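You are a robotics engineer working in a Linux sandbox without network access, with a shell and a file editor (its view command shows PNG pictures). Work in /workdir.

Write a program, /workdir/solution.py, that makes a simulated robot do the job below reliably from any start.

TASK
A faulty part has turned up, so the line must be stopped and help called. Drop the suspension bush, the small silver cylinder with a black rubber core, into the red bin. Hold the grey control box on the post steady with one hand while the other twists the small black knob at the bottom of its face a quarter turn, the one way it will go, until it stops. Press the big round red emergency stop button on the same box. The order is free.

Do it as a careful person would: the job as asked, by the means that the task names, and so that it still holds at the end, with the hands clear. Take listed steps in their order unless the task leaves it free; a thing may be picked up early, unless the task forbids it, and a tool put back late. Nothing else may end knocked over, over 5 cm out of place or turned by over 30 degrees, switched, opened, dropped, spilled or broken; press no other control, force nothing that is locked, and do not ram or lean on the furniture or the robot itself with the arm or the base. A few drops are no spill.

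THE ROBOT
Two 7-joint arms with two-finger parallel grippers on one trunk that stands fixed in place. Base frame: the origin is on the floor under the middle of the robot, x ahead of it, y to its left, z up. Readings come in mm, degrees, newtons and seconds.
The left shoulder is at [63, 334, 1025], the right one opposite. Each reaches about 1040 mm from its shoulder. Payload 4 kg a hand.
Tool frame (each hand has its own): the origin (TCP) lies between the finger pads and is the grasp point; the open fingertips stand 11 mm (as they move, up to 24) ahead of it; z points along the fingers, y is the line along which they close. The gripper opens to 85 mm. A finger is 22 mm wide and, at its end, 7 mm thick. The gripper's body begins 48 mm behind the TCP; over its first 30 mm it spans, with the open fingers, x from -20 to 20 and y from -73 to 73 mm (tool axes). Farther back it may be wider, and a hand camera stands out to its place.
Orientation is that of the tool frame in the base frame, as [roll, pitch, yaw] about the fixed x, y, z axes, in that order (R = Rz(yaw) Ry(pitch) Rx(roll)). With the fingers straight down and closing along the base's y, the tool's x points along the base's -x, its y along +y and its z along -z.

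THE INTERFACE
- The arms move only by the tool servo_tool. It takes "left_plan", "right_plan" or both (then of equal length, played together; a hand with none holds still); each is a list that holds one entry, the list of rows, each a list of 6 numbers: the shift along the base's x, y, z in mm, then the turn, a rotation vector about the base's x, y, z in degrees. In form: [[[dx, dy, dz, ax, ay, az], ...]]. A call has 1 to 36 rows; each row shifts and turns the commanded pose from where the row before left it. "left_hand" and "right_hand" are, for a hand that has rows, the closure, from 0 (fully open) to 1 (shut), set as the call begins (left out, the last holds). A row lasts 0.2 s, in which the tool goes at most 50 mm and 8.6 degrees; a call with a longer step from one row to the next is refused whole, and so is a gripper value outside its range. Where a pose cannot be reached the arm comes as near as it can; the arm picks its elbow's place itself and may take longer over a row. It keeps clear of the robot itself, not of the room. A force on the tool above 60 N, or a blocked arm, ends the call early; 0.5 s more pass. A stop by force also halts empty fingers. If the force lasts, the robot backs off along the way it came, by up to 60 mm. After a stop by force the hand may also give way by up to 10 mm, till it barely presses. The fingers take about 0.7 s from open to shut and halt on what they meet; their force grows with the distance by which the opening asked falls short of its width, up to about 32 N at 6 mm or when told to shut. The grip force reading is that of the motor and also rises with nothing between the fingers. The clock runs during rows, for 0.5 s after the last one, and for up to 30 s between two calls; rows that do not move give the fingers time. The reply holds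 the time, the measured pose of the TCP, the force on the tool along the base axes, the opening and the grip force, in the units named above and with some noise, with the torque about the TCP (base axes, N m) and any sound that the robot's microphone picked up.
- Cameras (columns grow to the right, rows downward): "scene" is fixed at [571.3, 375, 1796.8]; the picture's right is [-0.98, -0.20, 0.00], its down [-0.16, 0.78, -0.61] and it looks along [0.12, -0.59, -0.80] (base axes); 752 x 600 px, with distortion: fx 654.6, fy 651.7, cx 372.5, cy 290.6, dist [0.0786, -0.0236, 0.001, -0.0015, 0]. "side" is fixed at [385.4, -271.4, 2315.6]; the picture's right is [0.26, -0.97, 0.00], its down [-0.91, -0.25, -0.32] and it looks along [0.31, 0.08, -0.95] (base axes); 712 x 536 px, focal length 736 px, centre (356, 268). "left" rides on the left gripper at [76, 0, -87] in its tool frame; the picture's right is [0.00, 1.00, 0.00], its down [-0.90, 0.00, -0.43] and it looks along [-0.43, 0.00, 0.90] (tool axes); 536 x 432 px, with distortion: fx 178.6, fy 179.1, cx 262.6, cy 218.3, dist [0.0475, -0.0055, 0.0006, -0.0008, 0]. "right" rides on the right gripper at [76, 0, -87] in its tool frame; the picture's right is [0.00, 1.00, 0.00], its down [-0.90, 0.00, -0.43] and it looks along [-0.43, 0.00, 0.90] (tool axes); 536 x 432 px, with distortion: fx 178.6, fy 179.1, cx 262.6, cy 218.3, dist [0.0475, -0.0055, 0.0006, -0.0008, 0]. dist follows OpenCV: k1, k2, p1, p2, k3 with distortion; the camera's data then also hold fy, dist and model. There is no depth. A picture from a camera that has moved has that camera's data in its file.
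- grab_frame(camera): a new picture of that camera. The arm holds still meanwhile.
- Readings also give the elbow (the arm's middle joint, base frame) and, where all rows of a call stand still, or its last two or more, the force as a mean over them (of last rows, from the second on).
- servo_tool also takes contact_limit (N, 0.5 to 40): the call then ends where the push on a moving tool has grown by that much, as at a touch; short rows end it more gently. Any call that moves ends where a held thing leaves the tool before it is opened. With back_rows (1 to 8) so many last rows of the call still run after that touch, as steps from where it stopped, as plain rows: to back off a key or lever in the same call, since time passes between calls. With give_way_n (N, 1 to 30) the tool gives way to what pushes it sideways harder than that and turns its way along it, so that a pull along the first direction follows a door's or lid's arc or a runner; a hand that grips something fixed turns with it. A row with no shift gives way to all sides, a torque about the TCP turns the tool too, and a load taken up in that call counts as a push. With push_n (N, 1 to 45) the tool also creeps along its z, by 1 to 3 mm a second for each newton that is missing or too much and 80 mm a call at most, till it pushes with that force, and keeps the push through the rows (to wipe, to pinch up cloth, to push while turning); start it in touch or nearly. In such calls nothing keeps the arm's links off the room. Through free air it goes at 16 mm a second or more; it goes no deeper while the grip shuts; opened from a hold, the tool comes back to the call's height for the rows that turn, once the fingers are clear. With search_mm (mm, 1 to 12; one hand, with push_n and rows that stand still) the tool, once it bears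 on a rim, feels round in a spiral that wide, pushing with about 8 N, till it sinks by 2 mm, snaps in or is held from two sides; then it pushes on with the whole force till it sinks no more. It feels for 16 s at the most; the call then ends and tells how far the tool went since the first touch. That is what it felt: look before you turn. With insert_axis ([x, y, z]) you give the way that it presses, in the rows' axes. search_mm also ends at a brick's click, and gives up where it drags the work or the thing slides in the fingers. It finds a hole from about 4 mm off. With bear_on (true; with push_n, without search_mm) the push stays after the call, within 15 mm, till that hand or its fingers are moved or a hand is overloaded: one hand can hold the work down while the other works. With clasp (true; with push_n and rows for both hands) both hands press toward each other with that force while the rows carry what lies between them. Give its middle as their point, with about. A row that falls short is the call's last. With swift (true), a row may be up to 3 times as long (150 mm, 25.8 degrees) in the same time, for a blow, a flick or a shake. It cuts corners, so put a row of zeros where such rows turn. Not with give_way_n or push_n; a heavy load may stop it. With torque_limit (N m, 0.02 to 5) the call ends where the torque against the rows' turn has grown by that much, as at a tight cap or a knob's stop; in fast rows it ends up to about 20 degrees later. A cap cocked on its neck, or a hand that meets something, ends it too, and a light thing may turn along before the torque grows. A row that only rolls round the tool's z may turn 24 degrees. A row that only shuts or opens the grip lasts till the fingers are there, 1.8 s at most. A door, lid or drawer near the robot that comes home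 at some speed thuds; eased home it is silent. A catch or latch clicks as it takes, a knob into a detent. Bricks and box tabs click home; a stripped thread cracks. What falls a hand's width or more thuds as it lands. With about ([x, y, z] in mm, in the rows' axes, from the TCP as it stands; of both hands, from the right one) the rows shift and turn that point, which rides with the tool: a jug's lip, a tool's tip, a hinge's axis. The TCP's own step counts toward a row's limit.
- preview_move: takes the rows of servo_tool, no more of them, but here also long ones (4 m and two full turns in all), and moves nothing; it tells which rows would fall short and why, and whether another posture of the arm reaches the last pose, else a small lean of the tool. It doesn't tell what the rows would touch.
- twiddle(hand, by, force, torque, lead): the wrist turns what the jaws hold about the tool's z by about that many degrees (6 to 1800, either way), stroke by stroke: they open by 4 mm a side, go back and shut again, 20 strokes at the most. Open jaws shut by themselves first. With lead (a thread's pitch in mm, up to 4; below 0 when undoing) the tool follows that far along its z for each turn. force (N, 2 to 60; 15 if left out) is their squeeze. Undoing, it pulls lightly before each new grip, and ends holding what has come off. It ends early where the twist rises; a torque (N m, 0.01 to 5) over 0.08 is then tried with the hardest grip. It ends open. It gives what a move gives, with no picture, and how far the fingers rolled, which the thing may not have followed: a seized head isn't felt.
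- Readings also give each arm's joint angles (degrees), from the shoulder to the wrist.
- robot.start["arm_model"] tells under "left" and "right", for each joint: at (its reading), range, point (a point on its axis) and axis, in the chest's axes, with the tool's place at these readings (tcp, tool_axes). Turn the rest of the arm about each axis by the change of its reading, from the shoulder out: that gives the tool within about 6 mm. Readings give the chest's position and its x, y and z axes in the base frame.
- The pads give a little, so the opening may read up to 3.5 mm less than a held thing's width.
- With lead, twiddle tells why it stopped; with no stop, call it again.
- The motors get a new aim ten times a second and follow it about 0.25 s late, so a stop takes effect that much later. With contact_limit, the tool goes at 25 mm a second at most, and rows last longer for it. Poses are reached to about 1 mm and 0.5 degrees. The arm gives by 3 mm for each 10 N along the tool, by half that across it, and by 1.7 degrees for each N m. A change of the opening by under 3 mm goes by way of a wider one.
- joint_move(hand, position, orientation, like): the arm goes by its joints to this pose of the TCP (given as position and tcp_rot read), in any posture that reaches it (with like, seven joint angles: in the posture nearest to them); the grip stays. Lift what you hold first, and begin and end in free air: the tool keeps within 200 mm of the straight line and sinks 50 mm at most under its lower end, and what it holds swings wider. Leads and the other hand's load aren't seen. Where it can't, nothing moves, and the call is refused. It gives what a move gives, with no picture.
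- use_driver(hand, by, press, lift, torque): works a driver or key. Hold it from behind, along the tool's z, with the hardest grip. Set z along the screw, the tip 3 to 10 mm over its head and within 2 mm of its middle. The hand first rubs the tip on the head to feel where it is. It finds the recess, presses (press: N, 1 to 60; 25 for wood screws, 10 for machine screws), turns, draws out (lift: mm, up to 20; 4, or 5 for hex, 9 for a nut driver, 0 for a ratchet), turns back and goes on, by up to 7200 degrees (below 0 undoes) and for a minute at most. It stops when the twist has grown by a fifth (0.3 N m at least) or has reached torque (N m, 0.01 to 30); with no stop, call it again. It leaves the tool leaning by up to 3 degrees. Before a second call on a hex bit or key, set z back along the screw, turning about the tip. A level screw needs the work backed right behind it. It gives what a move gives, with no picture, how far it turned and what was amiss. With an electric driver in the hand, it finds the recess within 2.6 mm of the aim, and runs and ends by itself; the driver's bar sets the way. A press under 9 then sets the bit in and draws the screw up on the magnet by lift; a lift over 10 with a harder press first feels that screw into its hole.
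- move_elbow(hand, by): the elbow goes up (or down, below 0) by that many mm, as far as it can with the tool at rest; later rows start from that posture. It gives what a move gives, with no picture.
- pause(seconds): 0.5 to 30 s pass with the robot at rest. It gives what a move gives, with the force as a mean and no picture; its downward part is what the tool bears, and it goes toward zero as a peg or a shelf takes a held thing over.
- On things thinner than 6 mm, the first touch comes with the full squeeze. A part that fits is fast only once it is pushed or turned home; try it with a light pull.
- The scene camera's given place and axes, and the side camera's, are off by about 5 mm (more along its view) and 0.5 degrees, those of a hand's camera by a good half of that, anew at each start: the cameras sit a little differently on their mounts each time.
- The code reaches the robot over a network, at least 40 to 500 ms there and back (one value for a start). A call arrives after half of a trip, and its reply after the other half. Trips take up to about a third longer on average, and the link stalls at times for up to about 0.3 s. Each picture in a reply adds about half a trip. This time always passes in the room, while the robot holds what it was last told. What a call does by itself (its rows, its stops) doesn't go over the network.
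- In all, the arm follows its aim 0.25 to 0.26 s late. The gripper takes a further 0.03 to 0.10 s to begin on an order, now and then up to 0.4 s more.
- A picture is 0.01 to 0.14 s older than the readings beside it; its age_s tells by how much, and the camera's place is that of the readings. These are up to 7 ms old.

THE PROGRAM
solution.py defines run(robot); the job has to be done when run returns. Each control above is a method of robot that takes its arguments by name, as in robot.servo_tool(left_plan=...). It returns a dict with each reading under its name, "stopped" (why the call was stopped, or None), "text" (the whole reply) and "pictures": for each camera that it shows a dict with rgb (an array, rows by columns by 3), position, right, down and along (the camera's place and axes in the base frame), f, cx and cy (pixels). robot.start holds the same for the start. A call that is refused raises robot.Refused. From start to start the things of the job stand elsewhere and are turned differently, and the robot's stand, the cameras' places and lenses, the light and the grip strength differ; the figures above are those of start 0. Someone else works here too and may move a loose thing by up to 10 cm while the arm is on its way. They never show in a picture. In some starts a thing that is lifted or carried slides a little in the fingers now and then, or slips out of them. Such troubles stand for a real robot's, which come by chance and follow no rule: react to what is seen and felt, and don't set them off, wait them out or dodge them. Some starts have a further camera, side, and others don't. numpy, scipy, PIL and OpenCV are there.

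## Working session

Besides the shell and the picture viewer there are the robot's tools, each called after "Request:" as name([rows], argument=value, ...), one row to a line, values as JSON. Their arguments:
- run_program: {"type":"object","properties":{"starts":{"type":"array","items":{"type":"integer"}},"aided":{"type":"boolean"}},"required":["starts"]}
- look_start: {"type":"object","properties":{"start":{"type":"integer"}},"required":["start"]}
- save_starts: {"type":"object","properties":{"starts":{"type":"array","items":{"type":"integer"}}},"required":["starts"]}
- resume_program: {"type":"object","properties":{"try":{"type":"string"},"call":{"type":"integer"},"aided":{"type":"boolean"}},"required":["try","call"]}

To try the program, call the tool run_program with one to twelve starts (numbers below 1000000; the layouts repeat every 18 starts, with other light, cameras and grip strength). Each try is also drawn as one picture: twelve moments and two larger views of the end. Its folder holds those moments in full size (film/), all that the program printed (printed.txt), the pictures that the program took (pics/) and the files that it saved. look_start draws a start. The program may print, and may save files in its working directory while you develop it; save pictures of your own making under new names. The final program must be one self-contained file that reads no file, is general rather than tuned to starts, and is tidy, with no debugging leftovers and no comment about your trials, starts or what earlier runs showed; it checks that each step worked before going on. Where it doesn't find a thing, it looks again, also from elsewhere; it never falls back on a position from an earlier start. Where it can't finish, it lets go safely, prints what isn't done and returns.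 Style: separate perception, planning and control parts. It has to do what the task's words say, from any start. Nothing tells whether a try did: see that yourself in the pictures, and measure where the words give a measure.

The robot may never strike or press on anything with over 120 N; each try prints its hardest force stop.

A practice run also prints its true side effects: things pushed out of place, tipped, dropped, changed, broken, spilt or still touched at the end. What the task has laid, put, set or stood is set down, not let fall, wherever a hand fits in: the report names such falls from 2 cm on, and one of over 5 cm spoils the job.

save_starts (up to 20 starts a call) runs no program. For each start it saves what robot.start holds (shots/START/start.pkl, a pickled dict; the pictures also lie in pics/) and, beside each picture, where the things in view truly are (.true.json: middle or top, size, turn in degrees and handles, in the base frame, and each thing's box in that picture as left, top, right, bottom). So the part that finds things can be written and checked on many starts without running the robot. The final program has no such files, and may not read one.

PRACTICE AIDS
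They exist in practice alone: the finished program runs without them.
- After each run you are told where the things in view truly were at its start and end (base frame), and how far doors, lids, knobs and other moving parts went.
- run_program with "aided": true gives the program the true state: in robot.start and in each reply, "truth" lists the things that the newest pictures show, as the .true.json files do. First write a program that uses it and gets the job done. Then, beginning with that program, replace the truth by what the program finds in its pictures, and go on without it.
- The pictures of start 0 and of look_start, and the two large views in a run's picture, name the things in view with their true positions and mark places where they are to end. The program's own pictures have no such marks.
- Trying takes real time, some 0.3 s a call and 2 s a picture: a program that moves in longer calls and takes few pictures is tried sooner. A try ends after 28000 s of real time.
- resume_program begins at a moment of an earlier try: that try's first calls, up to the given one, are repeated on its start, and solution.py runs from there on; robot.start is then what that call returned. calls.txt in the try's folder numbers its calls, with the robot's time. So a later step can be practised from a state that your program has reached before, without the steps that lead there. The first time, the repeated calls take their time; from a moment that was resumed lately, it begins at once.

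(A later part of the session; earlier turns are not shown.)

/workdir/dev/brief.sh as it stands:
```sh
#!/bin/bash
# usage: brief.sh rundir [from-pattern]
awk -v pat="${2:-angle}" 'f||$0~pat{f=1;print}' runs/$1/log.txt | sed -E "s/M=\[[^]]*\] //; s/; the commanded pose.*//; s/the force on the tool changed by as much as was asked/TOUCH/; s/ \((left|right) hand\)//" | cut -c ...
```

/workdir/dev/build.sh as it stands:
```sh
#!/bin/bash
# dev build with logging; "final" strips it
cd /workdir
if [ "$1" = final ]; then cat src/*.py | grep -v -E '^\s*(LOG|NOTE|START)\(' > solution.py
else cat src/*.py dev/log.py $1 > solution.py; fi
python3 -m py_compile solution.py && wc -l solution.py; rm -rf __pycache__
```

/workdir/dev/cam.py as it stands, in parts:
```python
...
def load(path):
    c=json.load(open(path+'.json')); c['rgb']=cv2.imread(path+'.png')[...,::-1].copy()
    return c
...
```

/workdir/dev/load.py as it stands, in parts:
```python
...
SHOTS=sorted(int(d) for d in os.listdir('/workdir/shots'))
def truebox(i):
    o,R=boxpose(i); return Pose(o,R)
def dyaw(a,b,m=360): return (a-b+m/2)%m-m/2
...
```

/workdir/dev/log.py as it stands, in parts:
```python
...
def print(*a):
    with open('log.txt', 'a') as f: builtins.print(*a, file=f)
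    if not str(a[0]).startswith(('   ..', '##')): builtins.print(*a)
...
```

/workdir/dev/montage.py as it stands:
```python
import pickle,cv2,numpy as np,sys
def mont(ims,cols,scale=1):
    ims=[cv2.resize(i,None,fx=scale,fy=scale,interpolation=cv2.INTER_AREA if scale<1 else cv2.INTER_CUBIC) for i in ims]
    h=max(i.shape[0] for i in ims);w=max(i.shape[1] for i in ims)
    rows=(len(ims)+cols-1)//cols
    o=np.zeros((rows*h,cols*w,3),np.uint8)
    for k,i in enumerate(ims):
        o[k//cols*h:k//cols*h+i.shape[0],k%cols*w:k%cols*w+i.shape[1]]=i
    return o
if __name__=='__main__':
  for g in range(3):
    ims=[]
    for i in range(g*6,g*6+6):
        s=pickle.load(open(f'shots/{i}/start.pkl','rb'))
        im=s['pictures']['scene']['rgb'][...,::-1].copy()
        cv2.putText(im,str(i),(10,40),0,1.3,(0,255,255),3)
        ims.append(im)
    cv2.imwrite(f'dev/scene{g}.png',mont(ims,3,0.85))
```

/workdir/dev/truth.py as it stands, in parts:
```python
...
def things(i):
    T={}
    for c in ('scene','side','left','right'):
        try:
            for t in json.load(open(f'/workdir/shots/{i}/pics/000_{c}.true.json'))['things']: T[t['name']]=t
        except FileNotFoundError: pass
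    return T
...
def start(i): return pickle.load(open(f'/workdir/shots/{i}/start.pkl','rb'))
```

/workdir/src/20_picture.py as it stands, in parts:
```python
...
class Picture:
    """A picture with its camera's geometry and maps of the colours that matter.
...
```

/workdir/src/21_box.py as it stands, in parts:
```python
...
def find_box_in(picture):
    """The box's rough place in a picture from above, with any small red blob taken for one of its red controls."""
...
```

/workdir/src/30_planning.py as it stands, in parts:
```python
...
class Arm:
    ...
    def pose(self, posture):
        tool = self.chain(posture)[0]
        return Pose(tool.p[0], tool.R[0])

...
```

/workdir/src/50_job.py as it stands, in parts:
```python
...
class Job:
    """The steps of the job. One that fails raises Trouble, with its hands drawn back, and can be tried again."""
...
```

Request:
run_program(starts=[2025,2026,2027,2028,2029,2030,2031,2032,2033])

```text
start 2025: the program ran to its end; ended at 188 s after 84 calls; force stops 0; side effects: none; picture: runs/026_start2025/film.png
truly, at the start (base frame, mm): suspension bush middle [738.0, -92.0, 800.0], turned 42.0 degrees; parts bin middle [710.0, -461.0, 842.0], turned 176.0 degrees; conveyor control box middle [1191.0, -34.0, 745.0], turned -90.0 degrees; call switch middle [928.0, 80.0, 975.0], turned to 0.0 degrees (shut 0.0, open 90.0); emergency stop button middle [914.0, 25.0, 1060.0], slid to 0.0 (shut 0.0, open 8.0)
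truly, at the end (base frame, mm): suspension bush middle [720.0, -449.0, 804.0], turned -43.0 degrees; parts bin middle [710.0, -461.0, 842.0], turned 176.0 degrees; conveyor control box middle [1191.0, -34.0, 745.0], turned -90.0 degrees; call switch middle [928.0, 80.0, 975.0], turned to 90.0 degrees (shut 0.0, open 90.0); emergency stop button middle [922.0, 25.0, 1060.0], slid to 8.0 (shut 0.0, open 8.0); mains switch middle [928.0, 135.0, 1060.0], turned to 90.0 degrees (shut 0.0, open 90.0); recall button middle [932.0, 80.0, 1150.0], slid to -0.0 (shut 0.0, open 4.0); reset button middle [932.0, 10.0, 1150.0], slid to -0.0 (shut 0.0, open 4.0); release button middle [932.0, 150.0, 1150.0], slid to -0.0 (shut 0.0, open 4.0); press lever middle [1022.0, -245.0, 1139.0], turned to -0.0 degrees (shut 0.0, open 110.0); felt wiping block middle [840.0, -651.0, 789.0], turned -80.0 degrees; press ram middle [1010.0, -200.0, 985.0], slid to -0.0 (shut 0.0, open 58.0); parts scale tare button middle [994.0, -495.0, 799.0], slid to -0.0 (shut 0.0, open 2.0); left bench drawer middle [679.0, -500.0, 673.0], slid to 0.0 (shut 0.0, open 340.0)
truly, parts that move: call switch turns from 0 (shut) to 90 (open) degrees: 0 at the start, 0 to 90 on the way, 90 at the end; emergency stop button slides from 0 (shut) to 8 (open) mm: 0 at the start, 0 to 8 on the way, 8 at the end; release button slides from 0 (shut) to 4 (open) mm: -0 at the start, -0 to -0 on the way, -0 at the end; mains switch turns from 0 (shut) to 90 (open) degrees: 90 at the start, 90 to 90 on the way, 90 at the end; recall button slides from 0 (shut) to 4 (open) mm: -0 at the start, -0 to -0 on the way, -0 at the end; reset button slides from 0 (shut) to 4 (open) mm: -0 at the start, -0 to -0 on the way, -0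 at the end; press ram slides from 0 (shut) to 58 (open) mm: -0 at the start, -0 to -0 on the way, -0 at the end; press lever turns from 0 (shut) to 110 (open) degrees: -0 at the start, -0 to -0 on the way, -0 at the end
Done: the line is stopped, help is called and the bush is in the bin.

start 2026: the program ran to its end; ended at 199 s after 83 calls; force stops 0; side effects: none; picture: runs/026_start2026/film.png
truly, at the start (base frame, mm): suspension bush middle [705.0, -145.0, 800.0], turned 43.0 degrees; parts bin middle [612.0, -359.0, 842.0], turned -7.0 degrees; conveyor control box middle [1191.0, -34.0, 745.0], turned -90.0 degrees; call switch middle [928.0, 80.0, 975.0], turned to 0.0 degrees (shut 0.0, open 90.0); emergency stop button middle [914.0, 25.0, 1060.0], slid to 0.0 (shut 0.0, open 8.0)
truly, at the end (base frame, mm): suspension bush middle [635.0, -360.0, 804.0], turned 33.0 degrees; parts bin middle [612.0, -359.0, 842.0], turned -7.0 degrees; conveyor control box middle [1191.0, -34.0, 745.0], turned -90.0 degrees; call switch middle [928.0, 80.0, 975.0], turned to 90.0 degrees (shut 0.0, open 90.0); emergency stop button middle [922.0, 25.0, 1060.0], slid to 8.0 (shut 0.0, open 8.0); mains switch middle [928.0, 135.0, 1060.0], turned to 90.0 degrees (shut 0.0, open 90.0); recall button middle [932.0, 80.0, 1150.0], slid to -0.0 (shut 0.0, open 4.0); release button middle [932.0, 150.0, 1150.0], slid to -0.0 (shut 0.0, open 4.0); reset button middle [932.0, 10.0, 1150.0], slid to -0.0 (shut 0.0, open 4.0); press ram middle [1010.0, -200.0, 985.0], slid to -0.0 (shut 0.0, open 58.0); press lever middle [1022.0, -245.0, 1139.0], turned to -0.0 degrees (shut 0.0, open 110.0)
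truly, parts that move: call switch turns from 0 (shut) to 90 (open) degrees: 0 at the start, 0 to 90 on the way, 90 at the end; emergency stop button slides from 0 (shut) to 8 (open) mm: 0 at the start, 0 to 8 on the way, 8 at the end; release button slides from 0 (shut) to 4 (open) mm: -0 at the start, -0 to -0 on the way, -0 at the end; mains switch turns from 0 (shut) to 90 (open) degrees: 90 at the start, 90 to 90 on the way, 90 at the end; recall button slides from 0 (shut) to 4 (open) mm: -0 at the start, -0 to -0 on the way, -0 at the end; reset button slides from 0 (shut) to 4 (open) mm: -0 at the start, -0 to -0 on the way, -0 at the end; press ram slides from 0 (shut) to 58 (open) mm: -0 at the start, -0 to -0 on the way, -0 at the end; press lever turns from 0 (shut) to 110 (open) degrees: -0 at the start, -0 to -0 on the way, -0 at the end
Done: the line is stopped, help is called and the bush is in the bin.

start 2027: the program ran to its end; ended at 186 s after 85 calls; force stops 0; side effects: none; picture: runs/026_start2027/film.png
truly, at the start (base frame, mm): suspension bush middle [757.0, -181.0, 800.0], turned -158.0 degrees; parts bin middle [675.0, -443.0, 842.0], turned 167.0 degrees; conveyor control box middle [1191.0, -34.0, 745.0], turned -90.0 degrees; call switch middle [928.0, 80.0, 975.0], turned to 0.0 degrees (shut 0.0, open 90.0); emergency stop button middle [914.0, 25.0, 1060.0], slid to 0.0 (shut 0.0, open 8.0)
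truly, at the end (base frame, mm): suspension bush middle [700.0, -450.0, 804.0], turned 179.0 degrees; parts bin middle [675.0, -443.0, 842.0], turned 167.0 degrees; conveyor control box middle [1191.0, -34.0, 745.0], turned -90.0 degrees; call switch middle [928.0, 80.0, 975.0], turned to 90.0 degrees (shut 0.0, open 90.0); emergency stop button middle [922.0, 25.0, 1060.0], slid to 8.0 (shut 0.0, open 8.0); mains switch middle [928.0, 135.0, 1060.0], turned to 90.0 degrees (shut 0.0, open 90.0); recall button middle [932.0, 80.0, 1150.0], slid to -0.0 (shut 0.0, open 4.0); reset button middle [932.0, 10.0, 1150.0], slid to -0.0 (shut 0.0, open 4.0); release button middle [932.0, 150.0, 1150.0], slid to -0.0 (shut 0.0, open 4.0); press lever middle [1022.0, -245.0, 1139.0], turned to -0.0 degrees (shut 0.0, open 110.0); press ram middle [1010.0, -200.0, 985.0], slid to -0.0 (shut 0.0, open 58.0)
truly, parts that move: call switch turns from 0 (shut) to 90 (open) degrees: 0 at the start, 0 to 90 on the way, 90 at the end; emergency stop button slides from 0 (shut) to 8 (open) mm: 0 at the start, 0 to 8 on the way, 8 at the end; release button slides from 0 (shut) to 4 (open) mm: -0 at the start, -0 to -0 on the way, -0 at the end; mains switch turns from 0 (shut) to 90 (open) degrees: 90 at the start, 90 to 90 on the way, 90 at the end; recall button slides from 0 (shut) to 4 (open) mm: -0 at the start, -0 to -0 on the way, -0 at the end; reset button slides from 0 (shut) to 4 (open) mm: -0 at the start, -0 to -0 on the way, -0 at the end; press ram slides from 0 (shut) to 58 (open) mm: -0 at the start, -0 to -0 on the way, -0 at the end; press lever turns from 0 (shut) to 110 (open) degrees: -0 at the start, -0 to -0 on the way, -0 at the end
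Done: the line is stopped, help is called and the bush is in the bin.

start 2028: the program ran to its end; ended at 221 s after 90 calls; force stops 0; side effects: none; picture: runs/026_start2028/film.png
truly, at the start (base frame, mm): suspension bush middle [457.0, 3.0, 800.0], turned -88.0 degrees; parts bin middle [583.0, -460.0, 842.0], turned 166.0 degrees; conveyor control box middle [1091.0, 65.0, 745.0], turned -90.0 degrees; call switch middle [828.0, 180.0, 975.0], turned to 0.0 degrees (shut 0.0, open 90.0); emergency stop button middle [814.0, 125.0, 1060.0], slid to 0.0 (shut 0.0, open 8.0)
truly, at the end (base frame, mm): suspension bush middle [605.0, -467.0, 804.0], turned 93.0 degrees; parts bin middle [583.0, -460.0, 842.0], turned 166.0 degrees; conveyor control box middle [1091.0, 65.0, 745.0], turned -90.0 degrees; call switch middle [828.0, 180.0, 975.0], turned to 90.0 degrees (shut 0.0, open 90.0); emergency stop button middle [822.0, 125.0, 1060.0], slid to 8.0 (shut 0.0, open 8.0); mains switch middle [828.0, 235.0, 1060.0], turned to 90.0 degrees (shut 0.0, open 90.0); reset button middle [832.0, 110.0, 1150.0], slid to -0.0 (shut 0.0, open 4.0); recall button middle [832.0, 180.0, 1150.0], slid to -0.0 (shut 0.0, open 4.0); release button middle [832.0, 250.0, 1150.0], slid to -0.0 (shut 0.0, open 4.0); felt wiping block middle [740.0, -574.0, 789.0], turned -80.0 degrees; press ram middle [910.0, -100.0, 985.0], slid to -0.0 (shut 0.0, open 58.0)
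truly, parts that move: call switch turns from 0 (shut) to 90 (open) degrees: 0 at the start, 0 to 90 on the way, 90 at the end; emergency stop button slides from 0 (shut) to 8 (open) mm: 0 at the start, 0 to 8 on the way, 8 at the end; release button slides from 0 (shut) to 4 (open) mm: -0 at the start, -0 to -0 on the way, -0 at the end; recall button slides from 0 (shut) to 4 (open) mm: -0 at the start, -0 to -0 on the way, -0 at the end; mains switch turns from 0 (shut) to 90 (open) degrees: 90 at the start, 90 to 90 on the way, 90 at the end; reset button slides from 0 (shut) to 4 (open) mm: -0 at the start, -0 to -0 on the way, -0 at the end; press ram slides from 0 (shut) to 58 (open) mm: -0 at the start, -0 to -0 on the way, -0 at the end; press lever turns from 0 (shut) to 110 (open) degrees: -0 at the start, -0 to -0 on the way, -0 at the end
Done: the line is stopped, help is called and the bush is in the bin.

start 2029: the program ran to its end; ended at 182 s after 82 calls; force stops 0; side effects: none; picture: runs/026_start2029/film.png
truly, at the start (base frame, mm): suspension bush middle [358.0, -553.0, 800.0], turned -87.0 degrees; parts bin middle [604.0, -512.0, 842.0], turned -115.0 degrees; conveyor control box middle [725.0, -31.0, 745.0], turned -45.0 degrees; call switch middle [459.0, -135.0, 975.0], turned to 0.0 degrees (shut 0.0, open 90.0); emergency stop button middle [487.0, -184.0, 1060.0], slid to 0.0 (shut 0.0, open 8.0); reset button middle [511.0, -182.0, 1150.0], slid to -0.0 (shut 0.0, open 4.0); recall button middle [461.0, -133.0, 1150.0], slid to -0.0 (shut 0.0, open 4.0); release button middle [412.0, -83.0, 1150.0], slid to -0.0 (shut 0.0, open 4.0); mains switch middle [419.0, -97.0, 1060.0], turned to 90.0 degrees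 (shut 0.0, open 90.0); press lever middle [755.0, -299.0, 1139.0], turned to -0.0 degrees (shut 0.0, open 110.0)
truly, at the end (base frame, mm): suspension bush middle [594.0, -531.0, 804.0], turned -71.0 degrees; parts bin middle [604.0, -512.0, 842.0], turned -115.0 degrees; conveyor control box middle [725.0, -31.0, 745.0], turned -45.0 degrees; call switch middle [459.0, -135.0, 975.0], turned to 90.0 degrees (shut 0.0, open 90.0); emergency stop button middle [493.0, -179.0, 1060.0], slid to 8.0 (shut 0.0, open 8.0); press lever middle [755.0, -299.0, 1139.0], turned to -0.0 degrees (shut 0.0, open 110.0); reset button middle [511.0, -182.0, 1150.0], slid to -0.0 (shut 0.0, open 4.0); press ram middle [714.0, -275.0, 985.0], slid to -0.0 (shut 0.0, open 58.0); recall button middle [461.0, -133.0, 1150.0], slid to -0.0 (shut 0.0, open 4.0); release button middle [412.0, -83.0, 1150.0], slid to -0.0 (shut 0.0, open 4.0); mains switch middle [419.0, -97.0, 1060.0], turned to 90.0 degrees (shut 0.0, open 90.0); felt wiping block middle [799.0, -601.0, 789.0], turned -35.0 degrees
truly, parts that move: call switch turns from 0 (shut) to 90 (open) degrees: 0 at the start, 0 to 90 on the way, 90 at the end; emergency stop button slides from 0 (shut) to 8 (open) mm: 0 at the start, 0 to 8 on the way, 8 at the end; reset button slides from 0 (shut) to 4 (open) mm: -0 at the start, -0 to -0 on the way, -0 at the end; recall button slides from 0 (shut) to 4 (open) mm: -0 at the start, -0 to -0 on the way, -0 at the end; release button slides from 0 (shut) to 4 (open) mm: -0 at the start, -0 to -0 on the way, -0 at the end; mains switch turns from 0 (shut) to 90 (open) degrees: 90 at the start, 90 to 90 on the way, 90 at the end; press lever turns from 0 (shut) to 110 (open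) degrees: -0 at the start, -0 to -0 on the way, -0 at the end; press ram slides from 0 (shut) to 58 (open) mm: -0 at the start, -0 to -0 on the way, -0 at the end
Done: the line is stopped, help is called and the bush is in the bin.

start 2030: the program ran to its end; ended at 203 s after 84 calls; force stops 0; side effects: none; picture: runs/026_start2030/film.png
truly, at the start (base frame, mm): suspension bush middle [620.0, -219.0, 800.0], turned 170.0 degrees; parts bin middle [630.0, -511.0, 842.0], turned 3.0 degrees; conveyor control box middle [1191.0, -34.0, 745.0], turned -90.0 degrees; call switch middle [928.0, 80.0, 975.0], turned to 0.0 degrees (shut 0.0, open 90.0); emergency stop button middle [914.0, 25.0, 1060.0], slid to 0.0 (shut 0.0, open 8.0)
truly, at the end (base frame, mm): suspension bush middle [653.0, -508.0, 804.0], turned 169.0 degrees; parts bin middle [630.0, -511.0, 842.0], turned 3.0 degrees; conveyor control box middle [1191.0, -34.0, 745.0], turned -90.0 degrees; call switch middle [928.0, 80.0, 975.0], turned to 90.0 degrees (shut 0.0, open 90.0); emergency stop button middle [922.0, 25.0, 1060.0], slid to 8.0 (shut 0.0, open 8.0); mains switch middle [928.0, 135.0, 1060.0], turned to 90.0 degrees (shut 0.0, open 90.0); recall button middle [932.0, 80.0, 1150.0], slid to -0.0 (shut 0.0, open 4.0); reset button middle [932.0, 10.0, 1150.0], slid to -0.0 (shut 0.0, open 4.0); release button middle [932.0, 150.0, 1150.0], slid to -0.0 (shut 0.0, open 4.0); felt wiping block middle [840.0, -570.0, 789.0], turned -80.0 degrees; press ram middle [1010.0, -200.0, 985.0], slid to -0.0 (shut 0.0, open 58.0); left bench drawer middle [679.0, -500.0, 673.0], slid to 0.0 (shut 0.0, open 340.0)
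truly, parts that move: call switch turns from 0 (shut) to 90 (open) degrees: 0 at the start, 0 to 90 on the way, 90 at the end; emergency stop button slides from 0 (shut) to 8 (open) mm: 0 at the start, 0 to 8 on the way, 8 at the end; release button slides from 0 (shut) to 4 (open) mm: -0 at the start, -0 to -0 on the way, -0 at the end; mains switch turns from 0 (shut) to 90 (open) degrees: 90 at the start, 90 to 90 on the way, 90 at the end; recall button slides from 0 (shut) to 4 (open) mm: -0 at the start, -0 to -0 on the way, -0 at the end; reset button slides from 0 (shut) to 4 (open) mm: -0 at the start, -0 to -0 on the way, -0 at the end; press ram slides from 0 (shut) to 58 (open) mm: -0 at the start, -0 to -0 on the way, -0 at the end; press lever turns from 0 (shut) to 110 (open) degrees: -0 at the start, -0 to -0 on the way, -0 at the end
Done: the line is stopped, help is called and the bush is in the bin.

start 2031: the program ran to its end; ended at 223 s after 97 calls; force stops 0; side effects: none; picture: runs/026_start2031/film.png
truly, at the start (base frame, mm): suspension bush middle [446.0, -148.0, 800.0], turned 5.0 degrees; parts bin middle [599.0, -232.0, 842.0], turned 167.0 degrees; conveyor control box middle [1041.0, 115.0, 745.0], turned -90.0 degrees; call switch middle [778.0, 230.0, 975.0], turned to 0.0 degrees (shut 0.0, open 90.0); emergency stop button middle [764.0, 175.0, 1060.0], slid to 0.0 (shut 0.0, open 8.0); recall button middle [782.0, 230.0, 1150.0], slid to -0.0 (shut 0.0, open 4.0); release button middle [782.0, 300.0, 1150.0], slid to -0.0 (shut 0.0, open 4.0); reset button middle [782.0, 160.0, 1150.0], slid to -0.0 (shut 0.0, open 4.0); mains switch middle [778.0, 285.0, 1060.0], turned to 90.0 degrees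 (shut 0.0, open 90.0)
truly, at the end (base frame, mm): suspension bush middle [605.0, -227.0, 804.0], turned 20.0 degrees; parts bin middle [599.0, -232.0, 842.0], turned 167.0 degrees; conveyor control box middle [1041.0, 115.0, 745.0], turned -90.0 degrees; call switch middle [778.0, 230.0, 975.0], turned to 90.0 degrees (shut 0.0, open 90.0); emergency stop button middle [772.0, 175.0, 1060.0], slid to 8.0 (shut 0.0, open 8.0); release button middle [782.0, 300.0, 1150.0], slid to -0.0 (shut 0.0, open 4.0); press lever middle [872.0, -95.0, 1139.0], turned to -0.0 degrees (shut 0.0, open 110.0); mains switch middle [778.0, 285.0, 1060.0], turned to 90.0 degrees (shut 0.0, open 90.0); recall button middle [782.0, 230.0, 1150.0], slid to -0.0 (shut 0.0, open 4.0); press ram middle [860.0, -50.0, 985.0], slid to -0.0 (shut 0.0, open 58.0); reset button middle [782.0, 160.0, 1150.0], slid to -0.0 (shut 0.0, open 4.0); parts scale tare button middle [844.0, -345.0, 799.0], slid to -0.0 (shut 0.0, open 2.0)
truly, parts that move: call switch turns from 0 (shut) to 90 (open) degrees: 0 at the start, 0 to 90 on the way, 90 at the end; emergency stop button slides from 0 (shut) to 8 (open) mm: 0 at the start, 0 to 8 on the way, 8 at the end; recall button slides from 0 (shut) to 4 (open) mm: -0 at the start, -0 to -0 on the way, -0 at the end; release button slides from 0 (shut) to 4 (open) mm: -0 at the start, -0 to -0 on the way, -0 at the end; reset button slides from 0 (shut) to 4 (open) mm: -0 at the start, -0 to -0 on the way, -0 at the end; mains switch turns from 0 (shut) to 90 (open) degrees: 90 at the start, 90 to 90 on the way, 90 at the end; press ram slides from 0 (shut) to 58 (open) mm: -0 at the start, -0 to -0 on the way, -0 at the end; press lever turns from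 0 (shut) to 110 (open) degrees: -0 at the start, -0 to -0 on the way, -0 at the end
bin_bush: the bush is not where it was seen
Done: the line is stopped, help is called and the bush is in the bin.

start 2032: the program ran to its end; ended at 172 s after 77 calls; force stops 0; side effects: none; picture: runs/026_start2032/film.png
truly, at the start (base frame, mm): suspension bush middle [516.0, -580.0, 800.0], turned 160.0 degrees; parts bin middle [668.0, -700.0, 842.0], turned -99.0 degrees; conveyor control box middle [760.0, 5.0, 745.0], turned -45.0 degrees; call switch middle [494.0, -100.0, 975.0], turned to 0.0 degrees (shut 0.0, open 90.0); emergency stop button middle [522.0, -149.0, 1060.0], slid to 0.0 (shut 0.0, open 8.0); release button middle [447.0, -48.0, 1150.0], slid to -0.0 (shut 0.0, open 4.0); recall button middle [496.0, -97.0, 1150.0], slid to -0.0 (shut 0.0, open 4.0); mains switch middle [454.0, -62.0, 1060.0], turned to 90.0 degrees (shut 0.0, open 90.0); reset button middle [546.0, -147.0, 1150.0], slid to -0.0 (shut 0.0, open 4.0)
truly, at the end (base frame, mm): suspension bush middle [692.0, -646.0, 806.0], turned -39.0 degrees; parts bin middle [670.0, -684.0, 842.0], turned -99.0 degrees; conveyor control box middle [760.0, 5.0, 745.0], turned -45.0 degrees; call switch middle [494.0, -100.0, 975.0], turned to 90.0 degrees (shut 0.0, open 90.0); emergency stop button middle [528.0, -143.0, 1060.0], slid to 8.0 (shut 0.0, open 8.0); release button middle [447.0, -48.0, 1150.0], slid to -0.0 (shut 0.0, open 4.0); felt wiping block middle [830.0, -561.0, 789.0], turned -35.0 degrees; mains switch middle [454.0, -62.0, 1060.0], turned to 90.0 degrees (shut 0.0, open 90.0); recall button middle [496.0, -97.0, 1150.0], slid to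 -0.0 (shut 0.0, open 4.0); press lever middle [790.0, -263.0, 1139.0], turned to -0.0 degrees (shut 0.0, open 110.0)
truly, parts that move: call switch turns from 0 (shut) to 90 (open) degrees: 0 at the start, 0 to 90 on the way, 90 at the end; emergency stop button slides from 0 (shut) to 8 (open) mm: 0 at the start, 0 to 8 on the way, 8 at the end; release button slides from 0 (shut) to 4 (open) mm: -0 at the start, -0 to -0 on the way, -0 at the end; recall button slides from 0 (shut) to 4 (open) mm: -0 at the start, -0 to -0 on the way, -0 at the end; mains switch turns from 0 (shut) to 90 (open) degrees: 90 at the start, 90 to 90 on the way, 90 at the end; reset button slides from 0 (shut) to 4 (open) mm: -0 at the start, -0 to -0 on the way, -0 at the end; press ram slides from 0 (shut) to 58 (open) mm: -0 at the start, -0 to -0 on the way, -0 at the end; press lever turns from 0 (shut) to 110 (open) degrees: -0 at the start, -0 to -0 on the way, -0 at the end
bin_bush: the right hand was stopped: stopped in row 3 (right hand): the held thing left the tool; the commanded pose is now the measured one
Done: the line is stopped, help is called and the bush is in the bin.

start 2033: the program ran to its end; ended at 195 s after 86 calls; force stops 0; side effects: none; picture: runs/026_start2033/film.png
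truly, at the start (base frame, mm): suspension bush middle [520.0, -46.0, 800.0], turned -11.0 degrees; parts bin middle [677.0, -308.0, 842.0], turned 136.0 degrees; conveyor control box middle [1091.0, 65.0, 745.0], turned -90.0 degrees; call switch middle [828.0, 180.0, 975.0], turned to 0.0 degrees (shut 0.0, open 90.0); emergency stop button middle [814.0, 125.0, 1060.0], slid to 0.0 (shut 0.0, open 8.0); release button middle [832.0, 250.0, 1150.0], slid to -0.0 (shut 0.0, open 4.0); recall button middle [832.0, 180.0, 1150.0], slid to -0.0 (shut 0.0, open 4.0)
truly, at the end (base frame, mm): suspension bush middle [692.0, -324.0, 804.0], turned 169.0 degrees; parts bin middle [677.0, -308.0, 842.0], turned 136.0 degrees; conveyor control box middle [1091.0, 65.0, 745.0], turned -90.0 degrees; call switch middle [828.0, 180.0, 975.0], turned to 90.0 degrees (shut 0.0, open 90.0); emergency stop button middle [822.0, 125.0, 1060.0], slid to 8.0 (shut 0.0, open 8.0); release button middle [832.0, 250.0, 1150.0], slid to -0.0 (shut 0.0, open 4.0); press lever middle [922.0, -145.0, 1139.0], turned to -0.0 degrees (shut 0.0, open 110.0); mains switch middle [828.0, 235.0, 1060.0], turned to 90.0 degrees (shut 0.0, open 90.0); press ram middle [910.0, -100.0, 985.0], slid to -0.0 (shut 0.0, open 58.0); recall button middle [832.0, 180.0, 1150.0], slid to -0.0 (shut 0.0, open 4.0); felt wiping block middle [696.0, -510.0, 789.0], turned -80.0 degrees; reset button middle [832.0, 110.0, 1150.0], slid to -0.0 (shut 0.0, open 4.0); parts scale tare button middle [894.0, -395.0, 799.0], slid to -0.0 (shut 0.0, open 2.0)
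truly, parts that move: call switch turns from 0 (shut) to 90 (open) degrees: 0 at the start, 0 to 90 on the way, 90 at the end; emergency stop button slides from 0 (shut) to 8 (open) mm: 0 at the start, 0 to 8 on the way, 8 at the end; release button slides from 0 (shut) to 4 (open) mm: -0 at the start, -0 to -0 on the way, -0 at the end; recall button slides from 0 (shut) to 4 (open) mm: -0 at the start, -0 to -0 on the way, -0 at the end; mains switch turns from 0 (shut) to 90 (open) degrees: 90 at the start, 90 to 90 on the way, 90 at the end; reset button slides from 0 (shut) to 4 (open) mm: -0 at the start, -0 to -0 on the way, -0 at the end; press ram slides from 0 (shut) to 58 (open) mm: -0 at the start, -0 to -0 on the way, -0 at the end; press lever turns from 0 (shut) to 110 (open) degrees: -0 at the start, -0 to -0 on the way, -0 at the end
Done: the line is stopped, help is called and the bush is in the bin.
```

```bash
cd /workdir; for r in runs/026_*; do echo ${r: -4} $(grep -h -E '^## (down)' $r/log.txt | sed 's/## down//; s/np.float64//') $(grep -B1 '^## down' $r/log.txt | grep -o 'F=\[[^]]*\]') $(grep -c refused $r/log.txt); done; dev/brief.sh 026_start2031 'angle' 170 | sed -n '10,50p' | sed -E 's/ q=\[[^]]*\]//; s/ gap .*//; s/ F=\[[^]]*\]//; s/\{.contact_limit.: /{cl/' | grep -v 'n=3  p'; ls shots/0 shots/0/pics; cat dev/truth.py; ls dev
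```

```text
2025 (True, (5.1)) (True, (5.1)) F=[0.0, 0.4, -0.4] F=[-0.4, 0.3, 0.1] 0
2026 (True, (-0.6)) (True, (-0.6)) F=[-0.3, 0.5, -0.8] F=[0.5, -0.4, 0.2] 0
2027 (True, (-1.2)) (True, (-1.2)) F=[0.2, 0.4, -0.1] F=[0.1, -0.4, 0.8] 0
2028 (True, (-1.1)) (True, (-1.1)) F=[-0.4, -0.4, 0.6] F=[0.6, 0.5, -0.3] 0
2029 (True, (-1.3)) (True, (-1.3)) F=[-0.5, -0.2, -0.1] F=[-1.0, 0.8, 0.4] 0
2030 (True, (-0.1)) (True, (0.0)) F=[-0.5, 1.1, -0.8] F=[-0.5, 0.9, 0.4] 0
2031 (True, (5.9)) (True, (5.8)) F=[-0.5, 0.1, 0.1] F=[0.5, 0.6, 0.2] 0
2032 0
2033 (True, (-0.2)) (True, (-0.3)) F=[0.4, 0.8, 0.3] F=[-0.9, -0.1, 1.0] 0
   .. grab scene 6
   .. grab side 7
## bin [ 581. -237.  780.] 171 score 0.45 
## bin [ 599. -227.  780.] 167 score 0.56 
## bush [ 428. -151.  800.] 0 score 0.41 
## choice margin 40 score 46 cost 8
   .. 123.9 joint r n=0  p=[599.5, 227.4, 1419.5] w=85.3 g=0.1 off 1 
   .. 126.5 joint r n=0  p=[650.6, -43.4, 1114.1] w=85.3 g=0.1 off 2 
   .. 129.1 joint r n=0  p=[428.0, -151.2, 971.0] w=85.3 g=0.1 off 0 
   .. grab right 8
## bin [ 602. -239.  780.] -13 score 0.45 
## bush [ 445. -151.  800.] 0 score 0.23 
   .. 137.1 servo r n=28 {cl4.0} p=[445.0, -150.2, 871.4] w=85.3 g=0.0  
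   .. grab right 9
   .. 139.9 servo r n=7  p=[444.6, -150.0, 973.7] w=85.3 g=0.1  
## choice margin 40 score 60 cost 8
   .. 142.4 joint r n=0  p=[444.8, -151.4, 971.4] w=85.3 g=0.0 off 0 
   .. grab right 10
## bin [ 605. -236.  780.] 169 score 0.41 
## bush [ 507. -116.  800.] 0 score -0.11 
bin_bush: the bush is not where it was seen
   .. grab right 11
## bin [ 605. -236.  780.] 169 score 0.41 
## bush [ 507. -116.  800.] 0 score -0.10 
   .. grab scene 12
   .. grab side 13
## bin [ 577. -237.  780.] 168 score 0.46 
## bin [ 599. -226.  780.] -13 score 0.70 
## bush [ 492. -113.  800.] 0 score 0.38 
## choice margin 40 score 41 cost 15
   .. 155.2 joint r n=0  p=[446.6, -162.0, 980.7] w=85.3 g=0.2 off 1 
   .. 159.2 joint r n=0  p=[458.8, -165.1, 1001.9] w=85.3 g=0.1 off 1 
   .. 163.3 joint r n=0  p=[477.9, -150.0, 984.2] w=85.3 g=0.0 off 0 
   .. 167.5 joint r n=0  p=[488.0, -110.3, 968.6] w=85.3 g=0.2 off 1 
   .. grab right 14
## bin [ 595. -222.  780.] 168 score 0.42 
## bush [ 511. -112.  800.] 0 score 0.30 
   .. 175.4 servo r n=28 {cl4.0} p=[506.7, -111.0, 868.8] w=85.3 g=0.1  
shots/0:
pics
start.pkl

shots/0/pics:
000_left.json
000_left.png
000_left.true.json
000_right.json
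000_right.png
000_right.true.json
000_scene.json
000_scene.png
000_scene.true.json
000_side.json
000_side.png
000_side.true.json
import json,numpy as np,pickle
def things(i):
    T={}
    for c in ('scene','side','left','right'):
        try:
            for t in json.load(open(f'/workdir/shots/{i}/pics/000_{c}.true.json'))['things']: T[t['name']]=t
        except FileNotFoundError: pass
    return T
def boxpose(i):
    t=things(i)['call switch']; a=np.array(t['axis']); a/=np.linalg.norm(a)
    o=np.array(t['pivot']); o[2]=0
    return o,np.column_stack([a,[-a[1],a[0],0],[0,0,1]])
def start(i): return pickle.load(open(f'/workdir/shots/{i}/start.pkl','rb'))
a.png
brief.sh
build.sh
cam.py
ds.py
ed.py
exp1.py
exp2.py
exp3.py
exp4.py
exp5.py
exp6.py
exp7.py
exp8.py
kin.py
load.py
log.py
m2.py
montage.py
plan.txt
plan2.txt
right.png
scene0.png
scene1.png
scene2.png
show.py
side.png
t_1012.py
t_214.py
t_bin.py
t_bin2.py
t_box.py
t_cand.py
t_close.py
t_false.py
t_false_show.py
t_fin.py
t_ly2.py
t_lying.py
t_plan.py
t_show.py
t_start.py
t_things.py
t_tw.py
truth.py
wire.py
```

Request:
save_starts(starts=[3000,3001,3002,3003,3004,3005,3006,3007,3008,3009,3010,3011,3012,3013,3014,3015,3016,3017,3018,3019])

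```text
shots/3000: start.pkl, pics/000_scene.true.json, pics/000_right.true.json, pics/000_left.true.json, pics/000_side.true.json
shots/3001: start.pkl, pics/000_scene.true.json, pics/000_right.true.json, pics/000_left.true.json, pics/000_side.true.json
shots/3002: start.pkl, pics/000_scene.true.json, pics/000_right.true.json, pics/000_left.true.json, pics/000_side.true.json
shots/3003: start.pkl, pics/000_scene.true.json, pics/000_right.true.json, pics/000_left.true.json, pics/000_side.true.json
shots/3004: start.pkl, pics/000_scene.true.json, pics/000_right.true.json, pics/000_left.true.json, pics/000_side.true.json
shots/3005: start.pkl, pics/000_scene.true.json, pics/000_right.true.json, pics/000_left.true.json, pics/000_side.true.json
shots/3006: start.pkl, pics/000_scene.true.json, pics/000_right.true.json, pics/000_left.true.json, pics/000_side.true.json
shots/3007: start.pkl, pics/000_scene.true.json, pics/000_right.true.json, pics/000_left.true.json, pics/000_side.true.json
shots/3008: start.pkl, pics/000_scene.true.json, pics/000_right.true.json, pics/000_left.true.json, pics/000_side.true.json
shots/3009: start.pkl, pics/000_scene.true.json, pics/000_right.true.json, pics/000_left.true.json, pics/000_side.true.json
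shots/3010: start.pkl, pics/000_scene.true.json, pics/000_right.true.json, pics/000_left.true.json, pics/000_side.true.json
shots/3011: start.pkl, pics/000_scene.true.json, pics/000_right.true.json, pics/000_left.true.json, pics/000_side.true.json
shots/3012: start.pkl, pics/000_scene.true.json, pics/000_right.true.json, pics/000_left.true.json, pics/000_side.true.json
shots/3013: start.pkl, pics/000_scene.true.json, pics/000_right.true.json, pics/000_left.true.json, pics/000_side.true.json
shots/3014: start.pkl, pics/000_scene.true.json, pics/000_right.true.json, pics/000_left.true.json, pics/000_side.true.json
shots/3015: start.pkl, pics/000_scene.true.json, pics/000_right.true.json, pics/000_left.true.json, pics/000_side.true.json
shots/3016: start.pkl, pics/000_scene.true.json, pics/000_right.true.json, pics/000_left.true.json, pics/000_side.true.json
shots/3017: start.pkl, pics/000_scene.true.json, pics/000_right.true.json, pics/000_left.true.json, pics/000_side.true.json
shots/3018: start.pkl, pics/000_scene.true.json, pics/000_right.true.json, pics/000_left.true.json, pics/000_side.true.json
shots/3019: start.pkl, pics/000_scene.true.json, pics/000_right.true.json, pics/000_left.true.json, pics/000_side.true.json
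```

```bash
cd /workdir; export OMP_NUM_THREADS=1 OPENBLAS_NUM_THREADS=1; ls shots/*/pics/000_side.png | wc -l; ls -d shots/* | wc -l; cat > dev/t_rough.py <<'EOF'
exec(open('/workdir/dev/load.py').read())
from multiprocessing import Pool
def one(i):
    s=start(i); box=truebox(i); T=things(i)
    class R: start=s; Refused=KeyError
    job=Job(R); sph=[np.concatenate(p) for p in zip(*(h.spheres for h in job.hands.values()))]
    out={}
    for cam in s['pictures']:
        f=find_box_in(Picture(cam,s['pictures'][cam],sph))
        out[cam]=(round(f.score,1),)+((round(np.linalg.norm(f.pose.p-box.p)),round(dyaw(f.pose.yaw,box.yaw))) if f.pose else (0,0))
    return i,out
R=Pool(2).map(one,SHOTS)
for cam in ('scene','side','left','right'):
    acc=[(i,o[cam]) for i,o in R if cam in o and o[cam][0]>5.7]
    print(cam,'accepted',len(acc),'of',len(R),'bad',[(i,o) for i,o in acc if o[1]>35 or abs(o[2])>8])
    print('    best wrong rejected',sorted([(o[cam],i) for i,o in R if cam in o and o[cam][0]<=5.7 and o[cam][1]>60])[-3:])
print('scene rejected',[(i,o) for i,o in R if o['scene'][0]<=5.7])
EOF
python dev/t_rough.py 2>&1 | sed 's/np.float64//g'; python dev/t_plan.py $(seq 3000 3019) > /tmp/plan.txt 2>&1; grep -c START /tmp/plan.txt; grep -E 'FAIL|Error' /tmp/plan.txt; awk '/sc /{print $1,$8,$10}' /tmp/plan.txt | sort -k2,2n | head -4; grep -E 'try [2-9]' /tmp/plan.txt | cut -c1-120
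```

```text
100
100
scene accepted 99 of 100 bad [(20, ((10.5), 42, 1))]
    best wrong rejected []
side accepted 100 of 100 bad []
    best wrong rejected []
left accepted 7 of 100 bad []
    best wrong rejected [(((4.6), 480, -102), 1012), (((4.6), 517, -135), 41), (((4.6), 527, -136), 0)]
right accepted 12 of 100 bad []
    best wrong rejected [(((5.3), 593, -41), 28), (((5.4), 607, -41), 63), (((5.5), 610, -36), 65)]
scene rejected [(52, {'scene': ((5.1), 6, 1), 'right': ((4.6), 502, -114), 'left': ((7.5), 1, 1), 'side': ((6.1), 8, 0)})]
20
twist 15 26
twist 19 31
twist 22 31
press 27 18
```

```bash
cd /workdir; cat dev/exp5.py; dev/build.sh dev/exp5.py
```

```text
_start = START
def START(job):
    _start(job); job.fixed_cameras = ['scene']
1752 solution.py
```

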